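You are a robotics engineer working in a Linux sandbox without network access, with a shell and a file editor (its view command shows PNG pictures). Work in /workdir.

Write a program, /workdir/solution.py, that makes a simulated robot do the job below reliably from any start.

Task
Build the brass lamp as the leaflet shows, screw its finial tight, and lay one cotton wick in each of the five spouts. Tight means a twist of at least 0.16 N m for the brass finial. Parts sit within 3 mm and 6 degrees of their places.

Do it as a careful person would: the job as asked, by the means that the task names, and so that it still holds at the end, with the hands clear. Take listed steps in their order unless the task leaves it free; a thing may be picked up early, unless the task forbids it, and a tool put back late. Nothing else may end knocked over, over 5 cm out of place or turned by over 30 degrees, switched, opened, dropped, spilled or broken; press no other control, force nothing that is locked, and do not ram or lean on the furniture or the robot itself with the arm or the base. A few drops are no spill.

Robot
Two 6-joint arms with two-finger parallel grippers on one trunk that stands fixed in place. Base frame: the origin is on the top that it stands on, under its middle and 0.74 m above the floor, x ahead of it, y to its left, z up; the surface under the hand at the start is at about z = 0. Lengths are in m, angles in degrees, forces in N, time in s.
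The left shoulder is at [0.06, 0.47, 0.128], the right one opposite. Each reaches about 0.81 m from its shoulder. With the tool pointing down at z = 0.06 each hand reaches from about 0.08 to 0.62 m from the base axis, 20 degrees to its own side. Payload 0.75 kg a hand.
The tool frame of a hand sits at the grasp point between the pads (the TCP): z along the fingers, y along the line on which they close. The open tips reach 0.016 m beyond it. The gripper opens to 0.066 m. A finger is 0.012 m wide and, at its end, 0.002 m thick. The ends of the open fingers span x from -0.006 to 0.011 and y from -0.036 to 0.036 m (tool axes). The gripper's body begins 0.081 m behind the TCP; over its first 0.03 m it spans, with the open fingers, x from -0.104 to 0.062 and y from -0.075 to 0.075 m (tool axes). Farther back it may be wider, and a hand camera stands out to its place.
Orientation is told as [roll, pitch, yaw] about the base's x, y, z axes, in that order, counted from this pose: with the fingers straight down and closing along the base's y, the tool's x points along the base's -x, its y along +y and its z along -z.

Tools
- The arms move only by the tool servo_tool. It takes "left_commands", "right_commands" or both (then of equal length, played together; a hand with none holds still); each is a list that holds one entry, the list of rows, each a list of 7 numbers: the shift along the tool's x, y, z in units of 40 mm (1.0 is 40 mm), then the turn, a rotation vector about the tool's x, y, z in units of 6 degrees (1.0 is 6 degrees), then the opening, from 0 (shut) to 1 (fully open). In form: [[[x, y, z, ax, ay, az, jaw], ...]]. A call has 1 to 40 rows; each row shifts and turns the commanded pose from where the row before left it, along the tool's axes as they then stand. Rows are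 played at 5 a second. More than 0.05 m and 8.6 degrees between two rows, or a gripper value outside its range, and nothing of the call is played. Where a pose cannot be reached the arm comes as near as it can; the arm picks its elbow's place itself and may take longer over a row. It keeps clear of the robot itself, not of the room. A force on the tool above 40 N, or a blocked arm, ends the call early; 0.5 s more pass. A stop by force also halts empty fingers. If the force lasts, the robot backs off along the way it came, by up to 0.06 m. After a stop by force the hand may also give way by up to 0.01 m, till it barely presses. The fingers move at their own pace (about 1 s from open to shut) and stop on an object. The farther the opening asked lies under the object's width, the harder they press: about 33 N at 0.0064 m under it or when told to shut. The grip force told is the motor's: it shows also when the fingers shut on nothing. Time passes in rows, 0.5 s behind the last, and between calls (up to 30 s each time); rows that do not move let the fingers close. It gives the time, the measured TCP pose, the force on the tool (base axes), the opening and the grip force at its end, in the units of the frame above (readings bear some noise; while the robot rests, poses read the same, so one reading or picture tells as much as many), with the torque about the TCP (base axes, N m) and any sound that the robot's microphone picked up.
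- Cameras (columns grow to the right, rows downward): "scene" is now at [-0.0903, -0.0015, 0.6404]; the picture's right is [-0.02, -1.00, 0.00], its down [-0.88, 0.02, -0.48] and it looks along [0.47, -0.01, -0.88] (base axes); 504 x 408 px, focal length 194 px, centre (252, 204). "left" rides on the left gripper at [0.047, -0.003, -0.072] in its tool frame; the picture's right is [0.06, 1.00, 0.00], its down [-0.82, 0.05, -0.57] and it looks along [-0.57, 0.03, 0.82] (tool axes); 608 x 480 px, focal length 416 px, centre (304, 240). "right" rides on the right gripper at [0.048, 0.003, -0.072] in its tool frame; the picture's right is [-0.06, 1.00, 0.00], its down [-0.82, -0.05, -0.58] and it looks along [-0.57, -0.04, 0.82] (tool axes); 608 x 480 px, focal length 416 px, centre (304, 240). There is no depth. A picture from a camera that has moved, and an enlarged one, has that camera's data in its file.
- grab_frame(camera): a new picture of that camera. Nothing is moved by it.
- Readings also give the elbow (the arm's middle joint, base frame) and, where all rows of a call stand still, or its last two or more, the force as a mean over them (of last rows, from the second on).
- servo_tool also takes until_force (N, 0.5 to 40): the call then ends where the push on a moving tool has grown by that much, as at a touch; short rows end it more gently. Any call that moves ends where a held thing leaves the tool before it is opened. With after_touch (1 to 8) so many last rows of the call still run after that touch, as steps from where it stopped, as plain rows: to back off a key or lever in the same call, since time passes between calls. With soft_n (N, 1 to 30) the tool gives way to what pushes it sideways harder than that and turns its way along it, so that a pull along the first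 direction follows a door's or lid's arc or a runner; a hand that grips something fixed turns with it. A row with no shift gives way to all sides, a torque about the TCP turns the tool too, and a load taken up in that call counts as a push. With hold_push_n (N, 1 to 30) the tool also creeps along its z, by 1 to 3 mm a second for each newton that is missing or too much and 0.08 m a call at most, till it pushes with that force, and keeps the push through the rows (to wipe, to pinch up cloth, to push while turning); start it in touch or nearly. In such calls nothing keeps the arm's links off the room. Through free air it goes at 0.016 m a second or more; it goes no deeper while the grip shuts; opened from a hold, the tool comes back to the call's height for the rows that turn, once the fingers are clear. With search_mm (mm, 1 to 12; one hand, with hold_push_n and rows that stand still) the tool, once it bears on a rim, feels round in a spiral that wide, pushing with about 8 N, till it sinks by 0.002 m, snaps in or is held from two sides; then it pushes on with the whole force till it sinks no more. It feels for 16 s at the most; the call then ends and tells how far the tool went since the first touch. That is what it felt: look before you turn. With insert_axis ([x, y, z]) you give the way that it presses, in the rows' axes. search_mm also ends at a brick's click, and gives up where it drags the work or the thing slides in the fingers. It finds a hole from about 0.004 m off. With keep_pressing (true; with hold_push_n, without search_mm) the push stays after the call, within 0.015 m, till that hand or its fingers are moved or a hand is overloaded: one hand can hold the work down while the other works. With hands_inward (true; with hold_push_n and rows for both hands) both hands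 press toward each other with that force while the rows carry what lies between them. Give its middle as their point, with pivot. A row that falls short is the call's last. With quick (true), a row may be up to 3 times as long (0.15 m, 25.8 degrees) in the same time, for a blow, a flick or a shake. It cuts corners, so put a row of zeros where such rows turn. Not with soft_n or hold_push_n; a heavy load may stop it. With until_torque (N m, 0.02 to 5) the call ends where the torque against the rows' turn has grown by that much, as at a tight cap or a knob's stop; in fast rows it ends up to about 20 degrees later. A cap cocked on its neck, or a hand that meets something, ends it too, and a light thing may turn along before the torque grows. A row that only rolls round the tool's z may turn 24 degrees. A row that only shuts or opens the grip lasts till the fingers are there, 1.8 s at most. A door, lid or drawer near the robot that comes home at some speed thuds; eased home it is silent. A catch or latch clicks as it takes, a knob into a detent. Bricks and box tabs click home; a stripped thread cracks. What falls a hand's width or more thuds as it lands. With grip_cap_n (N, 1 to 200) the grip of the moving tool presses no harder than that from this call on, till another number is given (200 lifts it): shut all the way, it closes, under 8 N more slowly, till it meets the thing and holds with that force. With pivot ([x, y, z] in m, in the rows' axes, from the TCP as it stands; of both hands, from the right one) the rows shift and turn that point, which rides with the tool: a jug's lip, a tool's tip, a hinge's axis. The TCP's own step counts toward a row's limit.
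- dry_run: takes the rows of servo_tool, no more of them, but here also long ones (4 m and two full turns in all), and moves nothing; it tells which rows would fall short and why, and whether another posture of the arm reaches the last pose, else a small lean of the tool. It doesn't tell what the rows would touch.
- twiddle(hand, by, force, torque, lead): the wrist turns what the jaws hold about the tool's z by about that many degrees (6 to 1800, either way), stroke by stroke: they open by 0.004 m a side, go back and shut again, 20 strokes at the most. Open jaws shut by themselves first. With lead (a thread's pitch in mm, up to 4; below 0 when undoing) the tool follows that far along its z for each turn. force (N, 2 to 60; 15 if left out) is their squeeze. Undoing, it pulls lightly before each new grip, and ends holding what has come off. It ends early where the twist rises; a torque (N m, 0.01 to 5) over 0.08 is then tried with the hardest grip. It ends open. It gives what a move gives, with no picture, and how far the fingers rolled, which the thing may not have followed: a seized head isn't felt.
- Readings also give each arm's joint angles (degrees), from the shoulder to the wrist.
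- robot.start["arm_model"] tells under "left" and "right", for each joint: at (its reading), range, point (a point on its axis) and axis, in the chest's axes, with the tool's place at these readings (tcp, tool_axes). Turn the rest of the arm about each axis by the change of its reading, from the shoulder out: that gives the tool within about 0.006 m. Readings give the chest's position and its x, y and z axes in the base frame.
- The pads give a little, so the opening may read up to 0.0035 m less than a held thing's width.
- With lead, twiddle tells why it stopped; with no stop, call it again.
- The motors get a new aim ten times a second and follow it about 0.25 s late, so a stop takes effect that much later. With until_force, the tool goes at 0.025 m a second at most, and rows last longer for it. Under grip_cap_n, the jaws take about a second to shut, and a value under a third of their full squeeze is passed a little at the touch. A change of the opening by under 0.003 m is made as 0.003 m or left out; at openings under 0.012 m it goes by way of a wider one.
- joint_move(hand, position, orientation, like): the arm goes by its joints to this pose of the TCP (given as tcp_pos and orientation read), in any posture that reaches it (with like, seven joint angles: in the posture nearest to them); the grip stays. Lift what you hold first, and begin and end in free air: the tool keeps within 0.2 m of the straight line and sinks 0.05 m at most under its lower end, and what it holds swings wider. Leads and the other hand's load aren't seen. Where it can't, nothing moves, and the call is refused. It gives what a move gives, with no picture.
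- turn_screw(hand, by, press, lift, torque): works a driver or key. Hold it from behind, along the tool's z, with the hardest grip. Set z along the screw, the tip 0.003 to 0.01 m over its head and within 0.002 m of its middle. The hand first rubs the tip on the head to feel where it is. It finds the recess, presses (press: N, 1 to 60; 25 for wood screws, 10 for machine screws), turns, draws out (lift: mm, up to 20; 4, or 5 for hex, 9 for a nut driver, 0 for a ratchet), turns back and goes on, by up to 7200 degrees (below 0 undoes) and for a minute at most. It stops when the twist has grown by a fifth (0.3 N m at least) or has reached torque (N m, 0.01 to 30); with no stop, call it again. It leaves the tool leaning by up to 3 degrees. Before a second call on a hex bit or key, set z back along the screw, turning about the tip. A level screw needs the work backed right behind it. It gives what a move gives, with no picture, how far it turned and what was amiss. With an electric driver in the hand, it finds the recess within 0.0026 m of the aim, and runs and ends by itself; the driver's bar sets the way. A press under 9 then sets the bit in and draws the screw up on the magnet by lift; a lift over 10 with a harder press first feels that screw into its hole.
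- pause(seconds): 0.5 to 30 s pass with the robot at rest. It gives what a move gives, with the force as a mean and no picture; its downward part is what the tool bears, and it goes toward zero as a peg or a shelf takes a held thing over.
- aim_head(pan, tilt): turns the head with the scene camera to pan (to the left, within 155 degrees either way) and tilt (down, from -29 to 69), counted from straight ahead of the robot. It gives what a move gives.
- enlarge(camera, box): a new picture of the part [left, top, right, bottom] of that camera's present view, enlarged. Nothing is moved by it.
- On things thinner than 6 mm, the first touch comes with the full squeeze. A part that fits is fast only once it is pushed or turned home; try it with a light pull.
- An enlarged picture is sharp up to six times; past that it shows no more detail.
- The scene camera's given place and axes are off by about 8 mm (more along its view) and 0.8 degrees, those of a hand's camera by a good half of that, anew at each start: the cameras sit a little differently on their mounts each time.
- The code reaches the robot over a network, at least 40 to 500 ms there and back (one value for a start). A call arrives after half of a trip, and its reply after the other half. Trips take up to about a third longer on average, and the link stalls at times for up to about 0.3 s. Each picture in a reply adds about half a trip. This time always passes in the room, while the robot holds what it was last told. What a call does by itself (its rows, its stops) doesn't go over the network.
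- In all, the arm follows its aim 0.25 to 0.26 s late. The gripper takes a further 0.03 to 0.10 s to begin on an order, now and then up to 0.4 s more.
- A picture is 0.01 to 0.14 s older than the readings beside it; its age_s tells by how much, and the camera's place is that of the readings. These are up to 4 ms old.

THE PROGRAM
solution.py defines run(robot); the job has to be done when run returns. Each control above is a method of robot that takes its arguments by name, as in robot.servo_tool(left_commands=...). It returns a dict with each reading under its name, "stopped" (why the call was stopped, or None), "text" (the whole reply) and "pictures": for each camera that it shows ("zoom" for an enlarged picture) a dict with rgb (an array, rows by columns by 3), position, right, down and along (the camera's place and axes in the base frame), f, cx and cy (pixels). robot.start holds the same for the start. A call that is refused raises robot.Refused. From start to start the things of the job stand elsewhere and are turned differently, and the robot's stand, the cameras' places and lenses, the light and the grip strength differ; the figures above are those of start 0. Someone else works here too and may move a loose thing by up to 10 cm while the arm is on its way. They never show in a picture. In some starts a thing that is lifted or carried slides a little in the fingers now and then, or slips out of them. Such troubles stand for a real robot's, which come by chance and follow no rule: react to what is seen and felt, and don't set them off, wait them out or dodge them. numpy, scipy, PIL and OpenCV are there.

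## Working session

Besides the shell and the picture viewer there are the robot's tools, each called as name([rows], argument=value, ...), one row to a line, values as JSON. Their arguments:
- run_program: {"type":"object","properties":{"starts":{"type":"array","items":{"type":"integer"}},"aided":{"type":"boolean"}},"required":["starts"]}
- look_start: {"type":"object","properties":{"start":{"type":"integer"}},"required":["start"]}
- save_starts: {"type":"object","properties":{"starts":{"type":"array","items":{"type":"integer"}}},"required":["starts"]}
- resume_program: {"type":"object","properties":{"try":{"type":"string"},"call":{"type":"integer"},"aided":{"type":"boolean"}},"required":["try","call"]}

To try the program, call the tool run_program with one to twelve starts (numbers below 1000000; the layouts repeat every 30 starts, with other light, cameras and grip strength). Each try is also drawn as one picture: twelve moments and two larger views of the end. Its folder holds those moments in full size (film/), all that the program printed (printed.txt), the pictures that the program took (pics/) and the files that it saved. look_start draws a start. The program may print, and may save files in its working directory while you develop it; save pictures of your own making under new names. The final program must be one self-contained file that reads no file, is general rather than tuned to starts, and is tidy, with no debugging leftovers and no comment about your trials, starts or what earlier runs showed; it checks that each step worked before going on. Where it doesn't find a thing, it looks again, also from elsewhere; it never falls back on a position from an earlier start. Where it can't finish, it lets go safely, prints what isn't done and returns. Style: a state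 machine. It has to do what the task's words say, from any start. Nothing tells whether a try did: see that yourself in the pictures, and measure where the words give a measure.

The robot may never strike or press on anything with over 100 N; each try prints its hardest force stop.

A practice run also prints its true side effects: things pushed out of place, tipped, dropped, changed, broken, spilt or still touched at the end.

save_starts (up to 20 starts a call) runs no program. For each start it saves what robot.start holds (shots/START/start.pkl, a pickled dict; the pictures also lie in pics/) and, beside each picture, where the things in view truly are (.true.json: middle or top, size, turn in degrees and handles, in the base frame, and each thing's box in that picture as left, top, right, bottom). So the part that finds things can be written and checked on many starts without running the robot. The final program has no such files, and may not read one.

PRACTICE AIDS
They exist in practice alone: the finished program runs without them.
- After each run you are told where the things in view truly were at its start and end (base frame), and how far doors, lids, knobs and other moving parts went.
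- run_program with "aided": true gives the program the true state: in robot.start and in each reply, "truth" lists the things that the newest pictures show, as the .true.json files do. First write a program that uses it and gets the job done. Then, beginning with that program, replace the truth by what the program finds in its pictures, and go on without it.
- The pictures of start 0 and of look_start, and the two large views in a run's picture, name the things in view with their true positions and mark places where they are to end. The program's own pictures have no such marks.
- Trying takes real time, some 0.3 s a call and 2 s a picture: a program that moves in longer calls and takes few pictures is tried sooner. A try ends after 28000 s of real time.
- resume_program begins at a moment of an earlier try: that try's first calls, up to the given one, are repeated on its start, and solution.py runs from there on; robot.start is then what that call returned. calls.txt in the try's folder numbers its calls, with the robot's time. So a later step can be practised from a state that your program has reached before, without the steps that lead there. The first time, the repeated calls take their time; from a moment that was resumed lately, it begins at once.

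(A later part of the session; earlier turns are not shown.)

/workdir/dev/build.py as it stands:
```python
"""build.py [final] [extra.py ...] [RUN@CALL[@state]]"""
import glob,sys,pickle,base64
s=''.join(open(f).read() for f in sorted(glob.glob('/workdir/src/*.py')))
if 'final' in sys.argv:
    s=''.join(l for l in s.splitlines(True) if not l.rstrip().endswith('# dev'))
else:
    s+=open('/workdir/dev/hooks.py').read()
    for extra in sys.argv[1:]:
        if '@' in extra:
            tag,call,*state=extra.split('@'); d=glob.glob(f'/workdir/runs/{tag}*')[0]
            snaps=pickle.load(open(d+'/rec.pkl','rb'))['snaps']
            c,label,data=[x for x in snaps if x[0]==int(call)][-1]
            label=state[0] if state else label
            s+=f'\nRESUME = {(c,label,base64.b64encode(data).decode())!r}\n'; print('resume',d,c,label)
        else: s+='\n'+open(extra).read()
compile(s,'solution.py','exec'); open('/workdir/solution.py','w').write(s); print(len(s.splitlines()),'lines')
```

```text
truly, at the end (base frame, m): brass lamp foot middle [0.28, 0.07, 0.12], turned 90.0 degrees; brass bell piece middle [0.281, 0.07, 0.06], turned 70.0 degrees; brass large collar middle [0.281, 0.07, 0.081], turned 107.0 degrees; brass vase piece middle [0.28, 0.07, 0.109], turned 118.0 degrees; brass top sleeve middle [0.28, 0.07, 0.209], turned -112.0 degrees; brass oil dish middle [0.283, 0.067, 0.2], turned -39.0 degrees; cotton wick middle [0.317, 0.094, 0.208], turned 34.0 degrees; cotton wick middle [0.268, 0.114, 0.208], turned 106.0 degrees; cotton wick middle [0.316, 0.043, 0.208], turned -39.0 degrees; cotton wick middle [0.234, 0.073, 0.208], turned -3.0 degrees; cotton wick middle [0.264, 0.028, 0.208], turned 69.0 degrees; brass finial middle [0.28, 0.07, 0.249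], turned -6.0 degrees; orange t-shirt middle [0.53, -0.351, 0.036], its own corners (two of the hem, then the upper outer ends) [[0.609, -0.347, 0.005], [0.537, -0.355, 0.005], [0.481, -0.253, 0.005], [0.585, -0.428, 0.005]], the middle of its top edge [0.446, -0.328, 0.009], 20% lying open; laundry tub middle [0.533, -0.342, 0.035], turned -90.0 degrees; shallow tiffin tin middle [0.282, -0.622, 0.023], turned 90.0 degrees; shallow tiffin tin middle [0.137, -0.622, 0.023], turned 90.0 degrees
ick lay_wick right 3.56 tilt 65.00 goal [ -6.76 -18.82 203.9 ] [ 84.   3. 130. -32.  49. 110.] [67. 29. 52.  2. 85.  1.]
[524  1227] STATE pick
[526  1232] close look [0.34 0.04 0.  ] 0.16
[528  1237]      settle [0.38 1.1  0.2 ]
[529  1240] closed 6.20 6.40 16.30
[529  1240] STATE lift
[530  1242] STATE lay_wick
[533  1253] dish 0.72 155 [-1.33 -1.44  0.09] [ 0.36 -0.47 -0.29] [-0.93 -0.01  0.  ]
[533  1253] held wick 0.72 14 [ 0.49  0.05 -0.15]
[534  1257]      settle [0.68 0.34 1.8 ]
[535  1259]      settle [0.   0.04 2.72]
[536  1260]      settle [-0.44 -0.78 -0.67]
[537  1262]      settle [-0.26 -0.24 -0.37]
[540  1266] STATE choose
[540  1266] STATE inspect
[543  1275] dish 0.97 284 [-0.31  0.4  -0.2 ] [ 0.17 -0.41 -0.15] [-0.06 -1.42  0.36]
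[543  1275]   wick score 0.80
[543  1275]   wick score 0.79
[543  1275]   wick score 0.79
[543  1275]   wick score 0.78
[543  1275]   wick score 0.70
[543  1275]   wick off [-0.16 -0.6  -0.44] 0.35
[543  1275]   wick off [-0.16  1.01 -0.36] 0.35
[543  1275]   wick off [-0.16 -1.12 -1.07] 0.35
[543  1275]   wick off [-0.16 -0.01 -0.48] 1.52
[543  1275]   wick off [0.03 0.1  2.89] 0.76
[543  1275] STATE choose
[543  1275] plan wick lay_wick left 2.00 tilt 90.00 goal [ -6.76 -18.82 203.9 ] [-63.  21.  63.  -4.  89.  48.] [-63.  21.  63.  -3.  89.  48.]
[543  1275] STATE pick
[545  1284] dish 0.98 114 [-0.07  0.92  0.04] [ 0.49 -0.31 -0.04] [-0.06 -1.42  0.36]
[547  1290]      settle [ 0.62 -0.59 -0.08]
[548  1292] closed 6.00 6.40 26.30
[548  1292] STATE lift
[549  1294] STATE lay_wick
[551  1295] dish 0.94 108 [-0.13 -0.09  0.55] [ 0.43 -0.43  0.03] [-0.28 -0.66 -0.09]
[551  1295] held wick 0.22 9 [-0.   -0.    0.64]
[552  1298]      settle [ 0.41 -0.45  0.92]
[553  1300]      settle [ 0.4  -0.94  1.12]
[554  1302]      settle [ 0.32 -0.85  1.41]
[555  1304]      settle [-0.05 -0.83  1.69]
[556  1306]      settle [-0.17 -0.14  0.89]
[559  1310] STATE choose
[559  1310] STATE inspect
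[562  1319] dish 0.97 283 [ 0.23 -0.33 -0.02] [ 0.17 -0.42 -0.11] [-0.55 -0.9   0.03]
[562  1319]   wick score 0.80
[562  1319]   wick score 0.76
[562  1319]   wick score 0.75
[562  1319]   wick score 0.75
[562  1319]   wick score 0.68
[562  1319]   wick off [-0.16  1.01 -0.36] 0.35
[562  1319]   wick off [-0.16 -1.12 -1.07] 0.35
[562  1319]   wick off [-0.16 -0.13 -0.28] 0.35
[562  1319]   wick off [-0.16 -0.51  0.02] 1.52
[562  1319]   wick off [-0.16 -0.34 -0.13] 1.52
[562  1319] STATE finish
The lamp is built.
[564  1327] STATE end

start 88: the program ran to its end; ended at 976 s after 490 calls; force stops 0; side effects: none; picture: runs/028_start88/film.png
truly, at the start (base frame, m): brass lamp foot middle [0.277, 0.028, 0.12], turned 90.0 degrees; brass bell piece middle [0.337, 0.253, 0.028], turned 90.0 degrees; brass large collar middle [0.118, 0.165, 0.018], turned -130.0 degrees; brass vase piece middle [0.367, 0.183, 0.035], turned 41.0 degrees; brass small collar middle [0.137, 0.25, 0.018], turned 81.0 degrees; brass stem bead middle [0.238, 0.28, 0.022], turned 23.0 degrees; brass flared piece middle [0.202, 0.149, 0.025], turned 116.0 degrees; brass top sleeve middle [0.179, 0.029, 0.021], turned 21.0 degrees; brass oil dish middle [0.305, -0.156, 0.025], turned -80.0 degrees; cotton wick middle [0.167, -0.112, 0.023], turned 0.0 degrees; cotton wick middle [0.167, -0.147, 0.023], turned 0.0 degrees; cotton wick middle [0.167, -0.182, 0.023], turned 0.0 degrees; cotton wick middle [0.167, -0.217, 0.023], turned 0.0 degrees; brass finial middle [0.13, 0.033, 0.024], turned -69.0 degrees; brass lamp leaflet middle [0.526, 0.017, 0.133], turned -92.0 degrees; red work board middle [0.252, 0.028, 0.01], turned -90.0 degrees
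truly, at the end (base frame, m): brass lamp foot middle [0.278, 0.027, 0.12], turned 90.0 degrees; brass bell piece middle [0.278, 0.027, 0.06], turned 57.0 degrees; brass large collar middle [0.278, 0.028, 0.081], turned -133.0 degrees; brass vase piece middle [0.277, 0.027, 0.109], turned 4.0 degrees; brass top sleeve middle [0.278, 0.027, 0.209], turned 29.0 degrees; brass oil dish middle [0.282, 0.025, 0.2], turned -28.0 degrees; cotton wick middle [0.311, 0.059, 0.208], turned 45.0 degrees; cotton wick middle [0.258, 0.068, 0.208], turned -63.0 degrees; cotton wick middle [0.319, 0.006, 0.208], turned -28.0 degrees; cotton wick middle [0.233, 0.021, 0.208], turned -172.0 degrees; cotton wick middle [0.271, -0.02, 0.208], turned 80.0 degrees; brass finial middle [0.278, 0.027, 0.249], turned 24.0 degrees; orange t-shirt middle [0.53, -0.401, 0.036], its own corners (two of the hem, then the upper outer ends) [[0.609, -0.397, 0.005], [0.537, -0.405, 0.005], [0.481, -0.303, 0.005], [0.585, -0.478, 0.005]], the middle of its top edge [0.446, -0.378, 0.009], 20% lying open; laundry tub middle [0.533, -0.392, 0.035], turned -90.0 degrees; light switch rocker middle [0.634, 0.32, 0.553], turned to 7.0 degrees (shut -7.0, open 7.0); shallow tiffin tin middle [0.282, -0.672, 0.023], turned 90.0 degrees
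truly, parts that move: light switch rocker turns from -7 (shut) to 7 (open) degrees: 7 at the start, 7 to 7 on the way, 7 at the end
ck right 2.26 tilt 75.00 goal [ -3.47 -19.7  203.9 ] [ 77.  -3. 136. -23.  46.  88.] [ 70.  26.  55. -11.  92. -17.]
[453   896] STATE pick
[455   900] close look [-0.94  0.29  0.  ] 0.30
[457   904]      settle [-0.14 -0.53 -0.75]
[458   906] closed 5.90 6.40 25.90
[458   906] STATE lift
[459   908] STATE lay_wick
[461   912] dish 0.66 120 [ 1.16 -1.18  0.55] [ 0.11 -0.26 -0.55] [-1.89 -0.06  0.06]
[461   912] held wick 0.78 14 [ 0.22  0.   -0.44]
[462   915]      settle [ 0.72 -0.68  0.81]
[463   916]      settle [ 0.7  -0.22  0.6 ]
[466   919] STATE choose
[466   919] STATE inspect
[469   929] dish 0.92 288 [ 0.29 -0.41 -0.91] [ 0.09 -0.58 -0.22] [0.21 1.48 0.56]
[469   929]   wick score 0.90
[469   929]   wick score 0.86
[469   929]   wick score 0.86
[469   929]   wick score 0.73
[469   929]   wick score 0.72
[469   929]   wick off [-0.17  2.   -1.5 ] 0.35
[469   929]   wick off [-0.13 -0.2   0.23] 0.20
[469   929]   wick off [-0.13 -0.28  0.19] 0.20
[469   929]   wick off [-0.16 -0.08 -0.18] 1.52
[469   929]   wick off [-0.13  0.29  0.19] 1.49
[469   929] STATE choose
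[469   929] plan wick lay_wick left 2.57 tilt 80.00 goal [-19.8   -2.79 203.9 ] [-67.  18.  68.  -4.  84. -80.] [-68.  26.  54.  -2.  99. -79.]
[469   929] STATE pick
[471   938] dish 0.65 152 [-0.42 -0.34  0.24] [ 0.35 -0.32  0.2 ] [0.21 1.48 0.56]
[473   942]      settle [ 0.09 -0.75 -1.37]
[474   944]      settle [-1.05  1.3   0.93]
[475   945]      settle [ 0.94 -2.07 -0.86]
[476   946]      settle [0.1  1.26 0.84]
[477   948] closed 6.30 6.40 17.10
[477   948] STATE lift
[478   950] STATE lay_wick
[480   951] dish 0.51 146 [ 0.09 -0.07 -0.09] [-0.02 -0.17 -0.14] [-0.29  0.87  0.5 ]
[480   951] held wick 0.57 14 [-0.13 -0.01 -0.62]
[481   954]      settle [-0.25  0.38  2.58]
[482   955]      settle [-0.52 -0.3  -1.08]
[483   956]      settle [0.2  0.4  2.18]
[484   958]      settle [ 0.25  0.38 -1.1 ]
[487   961] STATE choose
[487   961] STATE inspect
[489   968] dish 0.93 289 [ 0.46  0.19 -0.21] [ 0.09 -0.59 -0.17] [-0.28  0.92  0.29]
[489   968]   wick score 0.90
[489   968]   wick score 0.86
[489   968]   wick score 0.84
[489   968]   wick score 0.74
[489   968]   wick score 0.73
[489   968]   wick off [-0.08 -0.    0.52] 0.20
[489   968]   wick off [-0.13 -0.2   0.23] 0.20
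[489   968]   wick off [-0.13 -0.28  0.19] 0.20
[489   968]   wick off [-0.05  0.44  0.66] 0.20
[489   968]   wick off [-0.16 -0.08 -0.18] 1.52
[489   968] STATE finish
The lamp is built.
[490   976] STATE end

start 89: the program ran to its end; ended at 1049 s after 487 calls; force stops 0; side effects: none; picture: runs/028_start89/film.png
truly, at the start (base frame, m): brass lamp foot middle [0.277, -0.022, 0.12], turned 90.0 degrees; brass bell piece middle [0.313, 0.229, 0.028], turned 113.0 degrees; brass large collar middle [0.101, 0.086, 0.013], turned -23.0 degrees; brass vase piece middle [0.363, 0.1, 0.035], turned 167.0 degrees; brass small collar middle [0.171, 0.232, 0.018], turned 41.0 degrees; brass stem bead middle [0.238, 0.245, 0.022], turned -143.0 degrees; brass flared piece middle [0.252, 0.116, 0.025], turned 90.0 degrees; brass top sleeve middle [0.123, -0.081, 0.021], turned -45.0 degrees; brass oil dish middle [0.315, -0.183, 0.025], turned 0.0 degrees; brass finial middle [0.065, -0.167, 0.012], turned -175.0 degrees; red work board middle [0.252, -0.022, 0.01], turned -90.0 degrees; brass lamp leaflet middle [0.522, -0.004, 0.133], turned -88.0 degrees; orange t-shirt middle [0.53, -0.451, 0.036], its own corners (two of the hem, then the upper outer ends) [[0.609, -0.447, 0.005], [0.537, -0.455, 0.005], [0.481, -0.353, 0.005], [0.585, -0.528, 0.005]], the middle of its top edge [0.446, -0.428, 0.009], 20% lying open; laundry tub middle [0.533, -0.442, 0.035], turned -90.0 degrees
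truly, at the end (base frame, m): brass lamp foot middle [0.277, -0.023, 0.12], turned 90.0 degrees; brass bell piece middle [0.277, -0.024, 0.06], turned 70.0 degrees; brass large collar middle [0.277, -0.023, 0.081], turned 30.0 degrees; brass vase piece middle [0.277, -0.024, 0.109], turned 130.0 degrees; brass small collar middle [0.277, -0.023, 0.137], turned 5.0 degrees; brass flared piece middle [0.277, -0.022, 0.175], turned 14.0 degrees; brass oil dish middle [0.281, -0.021, 0.2], turned 24.0 degrees; cotton wick middle [0.272, 0.021, 0.208], turned -85.0 degrees; cotton wick middle [0.32, -0.004, 0.208], turned 24.0 degrees; cotton wick middle [0.233, -0.012, 0.208], turned -12.0 degrees; cotton wick middle [0.308, -0.057, 0.208], turned -49.0 degrees; cotton wick middle [0.256, -0.062, 0.208], turned -121.0 degrees; brass finial middle [0.277, -0.023, 0.249], turned -131.0 degrees; orange t-shirt middle [0.53, -0.451, 0.036], its own corners (two of the hem, then the upper outer ends) [[0.609, -0.447, 0.005], [0.537, -0.455, 0.005], [0.481, -0.353, 0.005], [0.585, -0.528, 0.005]], the middle of its top edge [0.446, -0.428, 0.009], 20% lying open; laundry tub middle [0.533, -0.442, 0.035], turned -90.0 degrees; light switch rocker middle [0.635, 0.27, 0.553], turned to 7.0 degrees (shut -7.0, open 7.0)
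truly, parts that move: light switch rocker turns from -7 (shut) to 7 (open) degrees: 7 at the start, 7 to 7 on the way, 7 at the end; door lever turns from 0 (shut) to 40 (open) degrees: -0 at the start, -0 to -0 on the way, -0 at the end
  settle [-0.92 -0.41  0.32]
[451   971] closed 6.20 6.40 18.40
[451   971] STATE lift
[452   973] STATE lay_wick
[454   979] dish 0.61 137 [-2.56 -0.47 -0.58] [0.1  0.33 1.89] [0.41 2.36 0.66]
[454   979] held wick 0.55 14 [-0.01 -0.   -2.34]
[455   982]      settle [-1.04  0.05  1.19]
[456   984]      settle [ 0.06 -0.41  1.09]
[457   986]      settle [0.56 0.93 0.59]
[458   987]      settle [-0.77 -1.43  0.78]
[459   989]      settle [-0.43 -0.55  0.79]
[462   993] STATE choose
[462   993] STATE inspect
[464   999] dish 0.94 286 [-0.47  1.58  1.28] [ 0.33 -0.57  0.7 ] [-0.71  1.12  0.14]
[464   999]   wick score 0.93
[464   999]   wick score 0.89
[464   999]   wick score 0.84
[464   999]   wick score 0.83
[464   999]   wick score 0.78
[464   999]   wick off [-0.16  1.23 -0.11] 0.35
[464   999]   wick off [-0.08 -1.    0.52] 0.20
[464   999]   wick off [0.01 1.37 1.85] 0.20
[464   999]   wick off [-0.16  1.29 -1.42] 0.35
[464   999]   wick off [-0.01 -0.09  0.92] 0.20
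[464   999] STATE choose
[464   999] plan wick lay_wick right 2.83 tilt 85.00 goal [ 13.37 -14.87 203.9 ] [ 63.  20.  66.  -8.  88. -73.] [ 61.  28.  51.  -4. 103. -73.]
[464   999] STATE pick
[466  1005] dish 0.59 132 [-0.21  0.37  1.5 ] [ 0.16 -0.31  0.55] [-0.71  1.12  0.14]
[468  1010]      settle [-0.73 -0.17  2.97]
[469  1012]      settle [1.04 0.31 3.01]
[470  1013]      settle [1.03 0.23 2.7 ]
[471  1015]      settle [0.94 0.11 2.61]
[472  1016]      settle [0.94 0.11 2.61]
[473  1018]      settle [0.34 0.12 3.01]
[474  1020]      settle [-0.92  0.38 -1.97]
[475  1022] closed 6.10 6.40 15.90
[475  1022] STATE lift
[476  1024] STATE lay_wick
[478  1026] dish 0.53 127 [ 0.06 -0.3  -0.87] [-0.18  0.05  1.71] [-0.7   1.75  1.72]
[478  1026] held wick 0.50 14 [ 0.49  0.02 -1.74]
[479  1029]      settle [-2.69  0.23 -1.54]
[480  1031]      settle [-0.59 -0.71 -0.64]
[481  1032]      settle [-0.18 -0.41  0.16]
[484  1036] STATE choose
[484  1036] STATE inspect
[486  1040] dish 0.94 286 [-1.62 -0.2   0.07] [ 0.28 -0.58  0.59] [0.37 2.44 0.93]
[486  1040]   wick score 0.93
[486  1040]   wick score 0.88
[486  1040]   wick score 0.86
[486  1040]   wick score 0.84
[486  1040]   wick score 0.79
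[486  1040]   wick off [-0.16  1.55 -0.75] 0.35
[486  1040]   wick off [-0.08 -1.    0.52] 0.20
[486  1040]   wick off [-0.03 -0.61  0.81] 0.20
[486  1040]   wick off [-0.16  1.3  -1.42] 1.52
[486  1040]   wick off [-0.13 -0.2   0.23] 0.20
[486  1040] STATE finish
The lamp is built.
[487  1049] STATE end
```

```bash
cd /workdir; cp -r src src_028; grep -n "Setback\|TEXT\|Not done\|is built\|lies otherwise\|nowhere\|twists" runs/028_*/printed.txt | cut -c1-220; ls runs/028_start76 runs/028_start76/film | head -40
```

```text
runs/028_start76/printed.txt:320:[351   663] twists [0.05, 0.05, 0.01, 0.15, 0.34] True
runs/028_start76/printed.txt:411:The lamp is built.
runs/028_start77/printed.txt:331:[369   694] twists [0.07, 0.06, 0.1, 0.04, 0.22, 0.43] True
runs/028_start77/printed.txt:421:The lamp is built.
runs/028_start78/printed.txt:256:The finial lies otherwise than planned for.
runs/028_start78/printed.txt:343:[375   816] twists [0.04, 0.03, 0.06, 0.05, 0.18, 0.29] True
runs/028_start78/printed.txt:433:The lamp is built.
runs/028_start80/printed.txt:291:Setback: the left arm finds no free way
runs/028_start80/printed.txt:371:[395   816] twists [0.04, 0.03, 0.13, 0.37] True
runs/028_start80/printed.txt:455:The lamp is built.
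runs/028_start81/printed.txt:388:[419   712] twists [0.07, 0.08, 0.07, 0.2, 0.34] True
runs/028_start81/printed.txt:485:The lamp is built.
runs/028_start83/printed.txt:376:[419   751] twists [0.09, 0.05, 0.08, 0.21, 0.07, 0.33, 0.4] True
runs/028_start83/printed.txt:516:The lamp is built.
runs/028_start84/printed.txt:71:The large collar lies otherwise than planned for.
runs/028_start84/printed.txt:211:[218   479]    TEXT servo_tool ['stopped in row 5 (right hand): the held thing left the tool; the commanded pose is now the measured one']
runs/028_start84/printed.txt:212:Setback: the right arm was stopped: stopped in row 5 (right hand): the held thing left the tool; the commanded pose is now the measured one
runs/028_start84/printed.txt:352:[376   814] twists [0.06, 0.14, 0.25, 0.41] True
runs/028_start84/printed.txt:448:The lamp is built.
runs/028_start85/printed.txt:222:Setback: the top sleeve isn't seen where it was
runs/028_start85/printed.txt:336:[367   696] twists [0.03, 0.05, 0.03, 0.09, -0.01, 0.34] True
runs/028_start85/printed.txt:430:The lamp is built.
runs/028_start86/printed.txt:341:[380   707] twists [0.06, 0.07, 0.15, 0.3] True
runs/028_start86/printed.txt:394:Setback: the fingers don't get round the wick
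runs/028_start86/printed.txt:540:The lamp is built.
runs/028_start87/printed.txt:78:[ 84   220]    TEXT servo_tool ['stopped in row 5 (left hand): the held thing left the tool; the commanded pose is now the measured one']
runs/028_start87/printed.txt:79:Setback: the left arm was stopped: stopped in row 5 (left hand): the held thing left the tool; the commanded pose is now the measured one
runs/028_start87/printed.txt:241:[242   579]    TEXT servo_tool ['stopped in row 5 (right hand): the held thing left the tool; the commanded pose is now the measured one']
runs/028_start87/printed.txt:242:Setback: the right arm was stopped: stopped in row 5 (right hand): the held thing left the tool; the commanded pose is now the measured one
runs/028_start87/printed.txt:283:The top sleeve lies otherwise than planned for.
runs/028_start87/printed.txt:303:[298   712]    TEXT servo_tool ['stopped in row 7 (left hand): the held thing left the tool; the commanded pose is now the measured one']
runs/028_start87/printed.txt:304:Setback: the left arm was stopped: stopped in row 7 (left hand): the held thing left the tool; the commanded pose is now the measured one
runs/028_start87/printed.txt:437:[450  1058] twists [0.03, 0.05, -0.01, 0.08, 0.15, 0.11, 0.41] True
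runs/028_start87/printed.txt:564:The lamp is built.
runs/028_start88/printed.txt:192:Setback: the oil dish isn't seen where it was
runs/028_start88/printed.txt:215:[216   423]    TEXT servo_tool ['stopped in row 9 (right hand): the held thing left the tool; the commanded pose is now the measured one']
runs/028_start88/printed.txt:216:Setback: the right arm was stopped: stopped in row 9 (right hand): the held thing left the tool; the commanded pose is now the measured one
runs/028_start88/printed.txt:364:[385   755] twists [0.07, 0.07, 0.05, 0.14, 0.44] True
runs/028_start88/printed.txt:485:The lamp is built.
runs/028_start89/printed.txt:73:The large collar lies otherwise than planned for.
runs/028_start89/printed.txt:347:[374   803] twists [0.05, 0.08, 0.04, 0.15, 0.01, 0.35] True
runs/028_start89/printed.txt:477:The lamp is built.
runs/028_start76:
calls.txt
film
film.png
pics
printed.txt
rec.pkl
solution.py

runs/028_start76/film:
00_0s.png
01_16s.png
02_65s.png
03_98s.png
04_140s.png
05_184s.png
06_264s.png
07_329s.png
08_467s.png
09_578s.png
10_758s.png
11_834s.png
```

View /workdir/runs/028_start87/film.png

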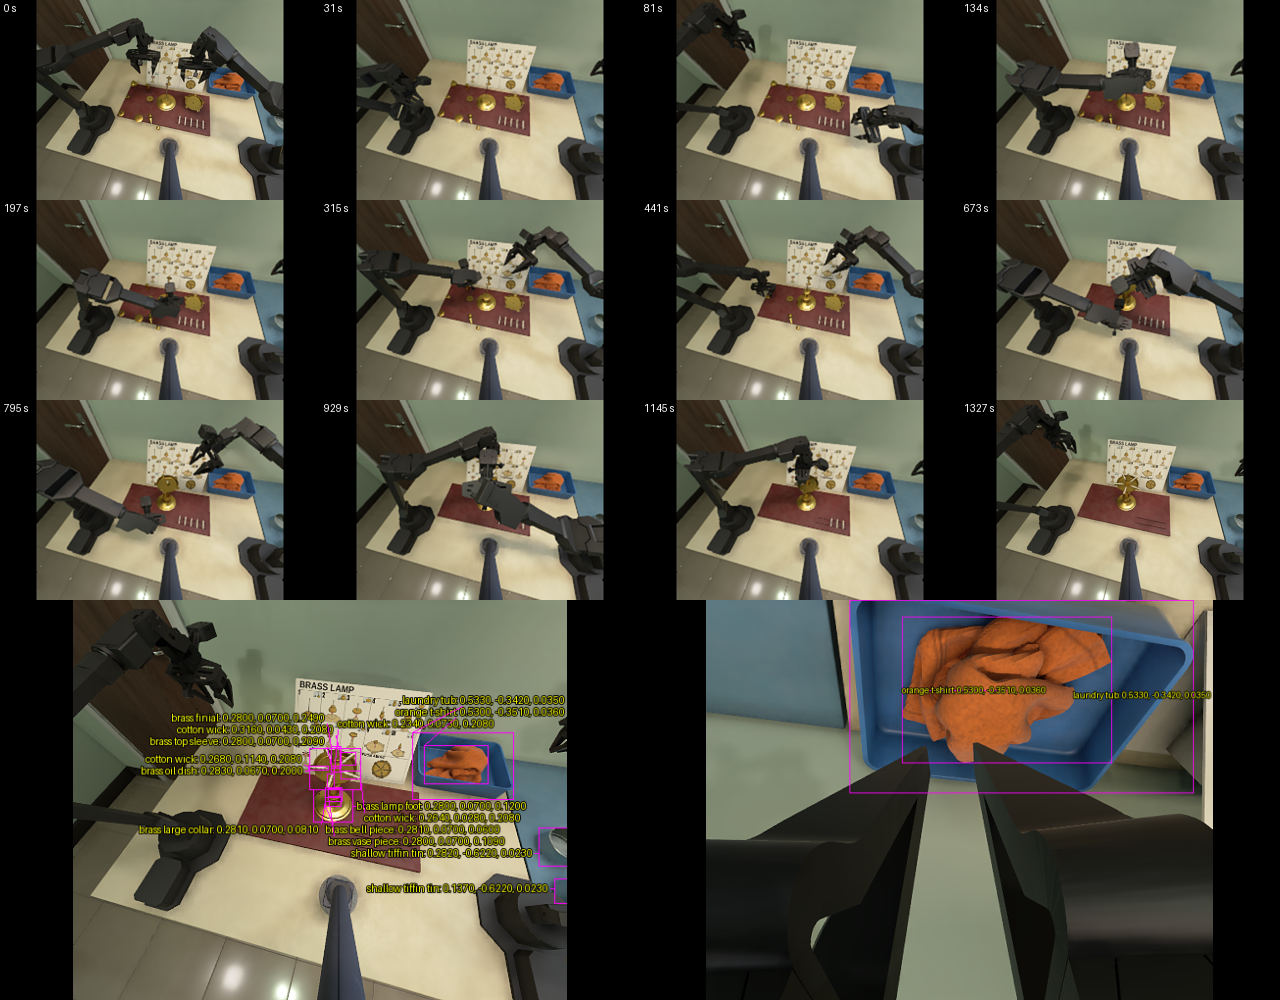

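```bash
cd /workdir; sed -n 270,318p runs/028_start80/printed.txt | cut -c1-230; echo ------; sed -n 380,425p runs/028_start86/printed.txt | cut -c1-230
```

```text
[277   548] STATE pick
[279   562] close look 0.70 [ 0.2  -0.13  0.71] [-0.18  0.11 -0.12]
[281   567]      settle [ 0.44  1.18 -0.45]
[282   568] closed 22.60 23.60 32.20
[282   568] STATE lift
[284   570] in hand 0.72 0.73 106 [ 0.05  0.34 -0.18] [-0.29 -1.62  0.63] 22.60
[284   570] STATE set_down
[286   582] in hand 0.74 0.74 107 [ 0.37  0.29 -0.17] [-0.06  0.49  0.11] 22.60
[290   589] STATE choose
[290   589] plan finial start_finial right 2.87 tilt 5.00 goal [ 0.  0. 11.] [ 45.   8. 119.  -0.  53. 112.] [64. 26. 48.  6. 99. -0.]
[290   589] STATE pick
[292   594] close look 0.68 [ 0.5  -1.54  0.74] [ 0.13  0.18 -0.17]
[294   598]      settle [ 1.22 -1.14  1.56]
[295   600]      settle [-0.06 -0.91  0.09]
[296   601] closed 23.30 23.60 31.80
[296   601] STATE lift
[298   603] in hand 0.76 0.77 95 [ 0.15  0.53 -0.45] [-0.26 -1.16  0.03] 23.30
[298   603] STATE start_finial
[300   610] in hand 0.58 0.61 95 [-0.37 -0.98  1.49] [ 0.2   1.63 -0.02] 23.00
[301   612]      settle [-0.33 -0.34 -1.18]
[302   612]   sight right sup 0.47 n 76 rod 0.00 0.000 miss 0.32 (model 0.19) lean -0.1 (0.1) dz -0.6 [ 0.89 -0.45]
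Setback: the left arm finds no free way
[302   612] STATE recover
[304   633] STATE put_back
[309   647] STATE recover
[311   649] STATE survey
[316   669] foot again 0.75 63 [-0.   -0.02 -0.07]
[316   669]    foot [271.8   -8.42  28.  ] 0.00 0.00
[316   669]    finial [ 315.81 -221.85   42.96] 0.27 0.94
[316   669]    wick [ 177.02 -189.13   23.2 ] 90.00 0.00
[316   669]    wick [ 176.77 -154.07   23.2 ] 90.00 0.00
[316   669]    wick [ 176.43 -119.09   23.2 ] 90.00 0.00
[316   669]    wick [ 177.57 -259.17   23.2 ] 90.00 0.00
[316   669]    wick [ 177.23 -224.18   23.2 ] 90.00 0.00
[316   669] STATE calibrate_arms
[316   669] STATE choose
[316   669] plan finial start_finial right 5.19 tilt 5.00 goal [ 0.  0. 11.] [ 45.   9. 119.  -0.  53. 111.] [64. 26. 49.  6. 99. -0.]
[316   669] STATE pick
[318   675] close look 0.77 [-1.36  0.6   0.33] [-0.05  0.3   1.16]
[320   679]      settle [ 0.48 -0.63  0.21]
[321   681] closed 22.70 23.60 31.90
[321   681] STATE lift
[323   682] in hand 0.73 0.74 92 [-0.09  0.7   0.21] [-0.14  0.88  0.01] 22.70
[323   682] STATE start_finial
[325   689] in hand 0.65 0.65 95 [-0.18 -0.92  0.12] [ 0.22  0.34 -0.02] 22.70
[326   691]      settle [-1.18 -0.38 -0.03]
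[327   691]   sight right sup 0.50 n 73 rod 0.00 0.000 miss -0.71 (model -0.61) lean 0.3 (0.2) dz -0.5 [ 0.89 -0.45]
[329   697]   sight left sup 0.62 n 63 rod 1.50 0.292 miss -0.29 (model 0.42) lean -0.9 (-0.1) dz 0.9 [-0.79  0.61]
[331   702]   sight left sup 0.65 n 47 rod 0.50 0.231 miss 0.49 (model 0.85) lean 0.2 (-0.5) dz -0.0 [-0.85 -0.53]
------
[417   781]      settle [ 0.11 -0.62  1.54]
[418   783]      settle [-0.56  0.61  2.06]
[419   784]      settle [-0.82  1.37  1.66]
[420   785]      settle [-0.   -0.21  1.89]
[421   787]      settle [ 0.04 -0.32  1.78]
[424   790] STATE choose
[424   790] plan wick lay_wick left 3.44 tilt 85.00 goal [-14.8   13.46 203.9 ] [-70.  48.  51.  -1.  67. -68.] [-51.  25.  57.  -3. 101.  -6.]
[424   790] STATE pick
[426   797] close look [-1.85 -0.04  0.  ] 0.14
[428   801]      settle [ 0.63  0.17 -1.26]
[429   802]      settle [1.05 0.56 1.06]
[430   804]      settle [ 0.72 -0.55  1.78]
[431   805]      settle [ 0.08  0.45 -2.65]
[432   807]      settle [ 1.76 -4.19  9.14]
Setback: the fingers don't get round the wick
[432   807] STATE recover
[435   811] STATE survey
[440   817] foot again 0.80 63 [ 0.16 -0.36 -0.13]
[440   817]    foot [360.06  79.59  28.  ] 0.00 0.00
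[440   817]    wick [251.35 -96.02  23.2 ] 90.00 0.00
[440   817]    wick [ 251.86 -131.19   23.2 ] 90.00 0.00
[440   817]    wick [ 252.04 -166.44   23.2 ] 90.00 0.00
[440   817] STATE calibrate_arms
[440   817] STATE choose
[440   817] STATE find_dish
[441   817] foot again 0.87 63 [-0.03  0.23 -0.16]
[442   817] dish from the head [0.31 0.35 0.34 0.38 0.39 0.74 0.74 0.74 0.44 0.39 0.31 0.31] [0.94 1.62 0.15] [-0.14  0.69 -0.01]
[442   817] STATE choose
[442   817] plan wick lay_wick left 3.69 tilt 85.00 goal [-14.79  13.46 203.9 ] [-68.  51.  47. -11.  73. 117.] [-51.  25.  57.  -3. 101.  -6.]
[442   817] STATE pick
[444   828] close look [ 0.6  -0.29 -0.  ] 179.78
[446   832]      settle [-0.05 -0.62 -0.05]
[447   834] closed 5.90 6.40 16.90
[447   834] STATE lift
[448   836] STATE lay_wick
[450   842] dish 0.60 123 [ 0.33  0.09 -0.09] [0.3  0.05 0.14] [ 0.13  0.8  -0.  ]
[450   842] held wick 0.88 14 [-0.95  0.05 -0.37]
[451   844]      settle [ 0.08 -0.15  1.19]
[452   846]      settle [-0.37  0.55  1.71]
[453   847]      settle [-0.44  0.9  -0.22]
[454   848]      settle [ 0.28 -0.01 -0.65]
[457   852] STATE choose
[457   852] plan wick lay_wick left 5.48 tilt 95.00 goal [  4.06 -19.58 203.9 ] [-71.  48.  54.  -4.  55. -69.] [-51.  27.  54.  -9.  83.  30.]
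[457   852] STATE pick
[459   857] close look [ -2.87 -34.24   0.  ] 179.82
[459   857] close look [-2.72  0.6   0.  ] 179.90
```

```bash
cd /workdir; sed -n 300,572p src/i_job.py | grep -v "# dev"
```

```text
                if norm(wick.middle - part.middle) < 0.01 and angle_between(axis, part.pose.axis) < 15 * DEG:
                    axes = swing(part.pose.axis, axis) @ part.pose.R
                    return Pose(wick.middle - axes @ WICK.middle, axes)
        else:
            seen = fit_resting(shape, picture, part.pose, self.world, 5 * MM)
            if seen.score > 0.5:
                return seen.pose
            others = [other for other in self.world.parts if other is not part]
            for seen in recognise([picture], [shape], self.world, others):
                if norm(seen.middle - part.middle) < 0.015:
                    return seen.pose
        arm.shunned.append(arm.joints(part.pose @ self.plan.grip))
        raise Setback(f"the {shape.name} isn't seen where it was")

    def check_grip(self, arm):
        if not 0.8 * self.plan.width - 2.5 * MM < arm.width < self.plan.width + 5 * MM:
            raise Setback(f"the {arm.held.shape.name} isn't in the fingers as it should be")

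    def check_load(self, arm):
        """Checks the grip and sees how a brass part sits in the fingers now; False if that isn't plain."""
        self.check_grip(arm)
        shape, pose = arm.held.shape, arm.load_pose
        if shape is WICK:
            return True
        picture = self.look(arm.name, pose.at(shape.middle), max(shape.radius, shape.height / 2) + 0.015)
        fits = [fit_part(shape.outline, picture, pose, spread(search * MM, 2 * search * DEG),
                         1.5 * search * MM, self.hand_screen(arm)) for search in (2, 6)]
        swung = angle_between(fits[1].pose.axis, pose.axis)
        fit = fits[int(fits[1].support > fits[0].support + 0.08 + 0.3 * swung)]
        if fit.support < 0.35 + 0.3 * angle_between(fit.pose.axis, pose.axis):
            return False
        arm.held.pose = arm.pose.inverse() @ fit.pose
        return True

    def carry(self, arm, tool):
        self.travel(arm, arm.joints(tool), 0.03)
        self.check_load(arm)

    def let_go(self, arm):
        shape = arm.held.shape
        arm.set_jaw(min(max(self.plan.width, arm.width) + shape.play, FULL_OPENING), 2)
        arm.held = None
        self.draw_back(arm, shape.withdrawal)

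    def draw_back(self, arm, distance):
        """Draws the fingers back by that distance, or as far as the arm can."""
        path = arm.joints(backed_off(arm.pose, distance * np.linspace(0.1, 1, 10)[:, None]))
        path = path[np.cumprod(arm.linkage.allows(path)) > 0]
        if len(path):
            arm.follow(arm.timed(path, 0.015))

    def set_down(self):
        """Puts the held part on the board."""
        plan, world, arm = self.plan, self.world, self.plan.arm
        shape = arm.held.shape
        self.carry(arm, (plan.goal @ plan.grip).shifted(0.04 * UP))
        now = arm.load_pose
        goal = Pose(plan.goal.p, swing(now.axis, plan.goal.axis) @ now.R)
        tool = goal @ arm.held.pose.inverse()
        arm.glide(tool.shifted(0.006 * UP), still=1)
        arm.glide(tool.shifted(-1.5 * MM * UP), 0.003, still=1, touching=True)
        self.let_go(arm)
        world.loose.append(Part(shape, goal))
        self.detours += 1
        if self.detours > 3:
            raise Setback(f"the {shape.name} is still awkward to take")
        return self.choose

    def roll_over(self):
        """Rolls the overturned dish over its far edge by the gripped spout, and lets it sink upright."""
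        plan, arm = self.plan, self.plan.arm
        self.detours += 1
        arm.held = None  # its weight stays on the ground, and it is let go at any setback
        path = arm.joints(rolling_tools(plan.part.pose, plan.grip, 20)[1:])
        if not arm.linkage.allows(path).all():
            raise Setback(f"the {arm.name} arm can't follow the dish over")
        arm.follow(arm.timed(path, 0.012), touching=True)
        arm.set_jaw(plan.opening, 4)
        self.draw_back(arm, 0.05)
        if self.detours > 3:
            raise Setback("the dish doesn't stay upright")
        return self.survey

    # -------- lining up with the rod

    def over_rod(self, arm, height, aside=0.0):
        """The tool's pose that has the held part upright on the rod's line, its foot at that height."""
        now = arm.load_pose
        if angle_between(now.axis, UP) > 30 * DEG:
            raise Setback(f"the {arm.held.shape.name} has swung in the fingers")
        place = Pose(self.world.rod(height) + arm.bias + aside, swing(now.axis, UP) @ now.R)
        return place @ arm.held.pose.inverse()

    def hover(self, arm, height, tolerance=0.7 * MM):
        tolerances = np.array([tolerance, tolerance, 3 * MM])
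        if arm.settle(self.over_rod(arm, height), tolerances, arm.held.pose.p, tries=5) > 7 * MM:
            raise Setback(f"the {arm.held.shape.name} doesn't get over the rod")

    def take_watch(self, arm, later, wanted):
        """Moves the other hand to where it sees the held part and the rod's tip."""
        watcher, held = self.other(arm), arm.held
        slopes = (8, 16) if self.world.placed(DISH) else (-7, 0) if held.shape is DISH else (-7, 0, 8)
        points = arm.load_pose.apply(held.shape.rings(12).reshape(-1, 3))
        goal = plan_watching(self.world, watcher, slopes, points, arm_balls(arm, arm.q, arm.width, held),
                             later, self.hand_screen(arm), wanted)
        watcher.jaw = FULL_OPENING
        self.travel(watcher, goal)

    def sight_load(self, arm, watcher):
        """Corrects the rod's place and the held part's lean by one camera's view of both."""
        world, shape = self.world, arm.held.shape
        lowest = max(ROD_TOP - 0.035, SEATS[shape] + (13 if shape is SLEEVE else 1) * MM)
        highest = arm.load_height + min(shape.height, 0.045)
        picture = self.look(watcher.name, world.rod((lowest + highest) / 2),
                            max((highest - lowest) / 2, shape.radius * 0.9) + 0.008)
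        pose, rod, screen = arm.load_pose, world.rod(0) + watcher.bias, self.hand_screen(*{arm, watcher})
        rises = np.array([0] if watcher is arm else [0, 6, -6, 11, -11]) * MM
        fit = fit_carried(shape, picture, pose.shifted(watcher.bias - arm.bias), rises, screen)
        eye = fit.pose.inverse().at(picture.pose.p)
        covered = shape.radius * max(eye[2] - ROD_TOP + fit.pose.p[2], 0) / norm(eye[:2])
        aside, offset, strength = rod_offset(
            picture, rod, (lowest, min(ROD_TOP - 2 * MM, fit.pose.p[2] - covered - MM)), 5 * MM, screen)
        miss = (fit.pose.p - rod) @ aside - offset
        if fit.support < 0.3 or fit.count < 20 or strength < 0.05:
            if watcher is not arm:
                watcher.shunned.append(watcher.q)
            return
        arm.bias = arm.bias - self.offset.correction(aside, miss - (pose.p - world.rod(0) - arm.bias) @ aside)
        if watcher is not arm:
            watcher.bias = watcher.bias + offset * aside
            arm.bias = arm.bias - 0.7 * ramp(fit.support, 0.35, 0.55) * (fit.pose.p[2] - arm.load_height) * UP
            axis = pose.axis + self.lean.correction(aside, (fit.pose.axis - pose.axis) @ aside)
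            arm.held.pose = arm.pose.inverse() @ Pose(pose.p, swing(pose.axis, axis) @ pose.R)

    def present(self, arm):
        goal = self.plan.goal @ self.plan.grip
        self.carry(arm, goal.shifted((ROD_TOP + 0.02 - self.plan.goal.p[2]) * UP + arm.bias))

    def line_up(self, arm, tools):
        """Holds the part just over the rod, lined up from two sides, with room for these tool poses."""
        watcher, opening = self.other(arm), min(arm.width + arm.held.shape.play, FULL_OPENING)
        later = np.vstack([arm_balls(arm, arm.joints(tool), opening, arm.held) for tool in tools])
        self.offset, self.lean = Estimate(3 * MM, 0.25 * MM), Estimate(2 * DEG, 0.4 * DEG)
        self.hover(arm, ROD_TOP + 0.011, tolerance=2 * MM)
        eye = arm.calibration.camera(arm.q).p
        if arm.held.shape is not DISH and norm(flat(eye - arm.load_pose.p)) > 0.022:
            self.sight_load(arm, arm)
        for _ in range(4):
            direction, doubt = self.offset.worst()
            if doubt < 0.75 * MM:
                break
            self.take_watch(arm, later, direction * (np.trace(self.offset.covariance) < 1.9 * doubt ** 2))
            self.sight_load(arm, watcher)
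        if self.offset.worst()[1] > 2.5 * MM:
            raise Setback(f"the {arm.held.shape.name} and the rod aren't seen well enough")
        if in_the_way(watcher, watcher.q, later):
            self.park(watcher)
        self.hover(arm, ROD_TOP + self.HOVER)

    def wiggle(self, arm):
        """Presses the caught part down lightly and tugs it to one side after another; tells if it gave."""
        caught = arm.load_height
        sides = self.random.uniform(0, 2 * math.pi) + 0.8 * math.pi * np.repeat(np.arange(5), 2)
        tugs = np.vstack([2.5 * MM * heading(sides), np.zeros(3)])
        arm.follow(arm.joints(self.over_rod(arm, caught - 4.5 * MM, tugs)), still=1, touching=True)
        if caught > ROD_TOP - 4 * MM:
            self.check_load(arm)
        return arm.load_height < caught - 2 * MM

    def lift_to(self, arm, height):
        arm.glide(arm.pose.shifted(max(height - arm.load_height, MM) * UP), 0.005, touching=True)
        self.check_grip(arm)

    # -------- the pieces on the rod

    def feel_down(self, arm, lowest):
        """Lowers the piece step by step, and tells whether it has got far enough to be let go."""
        catches = 0
        while arm.load_height > lowest + 4 * MM:
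            depth = self.DEPTHS[self.DEPTHS > ROD_TOP - arm.load_height + 3 * MM][0]
            height = max(lowest, ROD_TOP - depth)
            arm.glide(self.over_rod(arm, height), 0.003 if depth < 0.05 else 0.006, still=1, touching=True)
            self.check_grip(arm)
            if arm.load_height < max(height + 3 * MM, lowest + 4 * MM) or self.wiggle(arm):
                continue
            catches, at_tip = catches + 1, arm.load_height > ROD_TOP - 4 * MM
            if catches == 3:
                return arm.load_height < ROD_TOP - THREAD_LENGTH - 4 * MM
            if at_tip:
                self.offset.age()
                self.sight_load(arm, self.other(arm))
            height = arm.load_height + self.HOVER
            self.lift_to(arm, height)
            if at_tip:
                self.hover(arm, height)
        return True

    def thread(self):
        """Lowers the held piece over the rod to its seat."""
        plan, world, arm = self.plan, self.world, self.plan.arm
        shape, low = arm.held.shape, plan.goal @ plan.grip
        way = [low.shifted(rise * UP) for rise in np.arange(0, ROD_TOP - plan.goal.p[2], 0.025)]
        self.present(arm)
        for _ in range(3):
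            self.line_up(arm, way + [backed_off(low)])
            if self.feel_down(arm, plan.goal.p[2] - min(arm.bias[2], 0)):
                break
            self.lift_to(arm, ROD_TOP + 0.012)
            self.check_load(arm)
        else:
            raise Setback(f"the {shape.name} doesn't go down the rod")
        axes = swing(arm.load_pose.axis, UP) @ arm.load_pose.R
        world.doubtful = Part(shape, Pose(world.rod(SEATS[shape]), axes))
        self.let_go(arm)
        self.forget_heights()
        return self.choose if self.confirm_seated(arm) else self.check_rod

    def confirm_seated(self, arm):
        """Counts the doubtful part as built in if this hand's camera sees it on its seat."""
        world, part = self.world, self.world.doubtful
        pose = part.pose.shifted(arm.bias)
        picture = self.look(arm.name, part.middle, max(part.shape.radius, part.shape.height / 2) + 0.02)
        prior = spread(np.array([1.5, 1.5, 3]) * MM, 1 * DEG)
        fit = fit_part(part.shape.stacked_outline, picture, pose, prior, 4 * MM, self.hand_screen(arm))
        if fit.support < 0.36 or fit.count < 20 or norm(fit.pose.p - pose.p) > 6 * MM:
            return False
        world.confirm()
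        self.note_progress()
        return True

    def check_rod(self):
        """Looks from the side at whether the doubtful part sits on the rod."""
        world = self.world
        for arm in sorted(self.arms.values(), key=lambda arm: arm is self.plan.arm):
            goal = plan_view(world, arm, world.doubtful.middle, (15, 25, 35), (0.18, 0.23))
            if goal is not None:
                self.park(self.other(arm))
                arm.jaw = FULL_OPENING
                self.travel(arm, goal)
                if self.confirm_seated(arm):
                    break
        return self.survey

    # -------- the finial

    def about_rod(self, arm, tool, angles):
        centre = Pose(self.world.rod(0) + arm.bias, np.eye(3))
        return centre @ Pose.upright(np.zeros(3), angles) @ centre.inverse() @ tool

    @staticmethod
    def swung(arm, tool):
        """How far the hand is turned about the vertical from that tool pose."""
        return wrap(math.atan2(*arm.pose.R[1::-1, 1]) - math.atan2(*tool.R[1::-1, 1]))

    def swing_round(self, arm, tool, end, step=None, **options):
        """Swings the hand about the rod, till it is that angle from the given tool pose."""
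        start = self.swung(arm, tool)
        count = math.ceil(abs(end - start) / (step or self.stroke.step) + 1)
        pace = np.minimum(np.minimum(np.arange(count) + 0.5, count - np.arange(count) - 0.5), 1)
        angles = start + (end - start) * np.cumsum(pace) / pace.sum()
        arm.follow(arm.joints(self.about_rod(arm, tool, angles)), quick=True, **options)
```

```bash
cd /workdir; python dev/build.py final; sed -n 1,45p solution.py; echo ......; grep -n "#" solution.py | cut -c1-150; echo; grep -n -i "open(\|pickle\|truth\|trial\|debug\|start [0-9]\|import " solution.py
```

```text
2800 lines
"""Builds the brass lamp: stem pieces, oil dish, sleeve, finial and five wicks.

The work board defines the frame in which everything is planned. Each arm calibrates
itself against the board's edges and its own fingers, parts are located by fitting their
outlines to pictures, and a state machine (class Job) runs and checks the leaflet's steps.
Lengths are in metres and angles in radians unless a name says otherwise.
"""
import itertools
import math
from dataclasses import dataclass

import cv2
import numpy as np
from scipy import ndimage
from scipy.optimize import least_squares
from scipy.sparse.csgraph import dijkstra

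MM = 0.001
DEG = math.pi / 180
X, Y, UP = np.eye(3)


class Setback(Exception):
    """A step did not work out; the state machine looks again and retries."""


# ---------------------------------------------------------------------------- geometry

def norm(v):
    return np.linalg.norm(v, axis=-1)


def unit(v):
    v = np.asarray(v, float)
    return v / np.maximum(norm(v), 1e-12)[..., None]


def flat(v):
    return np.asarray(v, float) * [1, 1, 0]


def wrap(angle):
    return (angle + math.pi) % (2 * math.pi) - math.pi


......
27:# ---------------------------------------------------------------------------- geometry
148:# ---------------------------------------------------------------------------- pictures
345:# ---------------------------------------------------------------------------- the board
396:# ---------------------------------------------------------------------------- the arms
400:# Corners of a finger as the hand camera sees it, in tool axes with y from the pad outward.
560:        self.bias = np.zeros(3)  # where this arm finds the rod, less where the head sees it
561:        self.shunned = []  # postures that have given trouble
715:# ---------------------------------------------------------------------------- the parts
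885:    # One side of a spout: root and tip of its upper edge, tip and root of its lower edge.
889:    # To roll it over: where a spout is held, its width there, and the edge that stays on the ground.
969:THREAD_START = ROD_TOP - 5 * MM  # the finial sinks this far before its thread takes
973:# ---------------------------------------------------------------------------- the room
1069:        self.board, self.stand = board, np.zeros(3)  # stand: where the robot's base frame truly lies
1072:        self.doubtful = None  # a part that should be on the rod but hasn't been seen there
1183:# ---------------------------------------------------------------------------- finding things
1451:        yield lying_wick(middle - 0.4 * MM * along, along, dish_bed)  # the raised end looks a little long
1472:# ---------------------------------------------------------------------------- planning
1837:    straight = ramp(nodes[:, 2], 50 * DEG, 25 * DEG)  # a straight arm feels forces that aren't there
1858:# ---------------------------------------------------------------------------- the robot
1989:# ---------------------------------------------------------------------------- the job
2016:    # Depths under the rod's tip at which a piece is checked on its way down.
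2018:    # The finial seats after about six turns: it runs freely till the first angle and is home by the second.
2071:    # -------- getting to know the room
2153:    # -------- choosing the next step
2227:    # -------- taking and putting
2351:        arm.held = None  # its weight stays on the ground, and it is let go at any setback
2362:    # -------- lining up with the rod
2452:    # -------- the pieces on the rod
2522:    # -------- the finial
2638:    # -------- the wicks
2734:    # -------- setbacks

8:import itertools
9:import math
10:from dataclasses import dataclass
12:import cv2
13:import numpy as np
14:from scipy import ndimage
15:from scipy.optimize import least_squares
16:from scipy.sparse.csgraph import dijkstra
```

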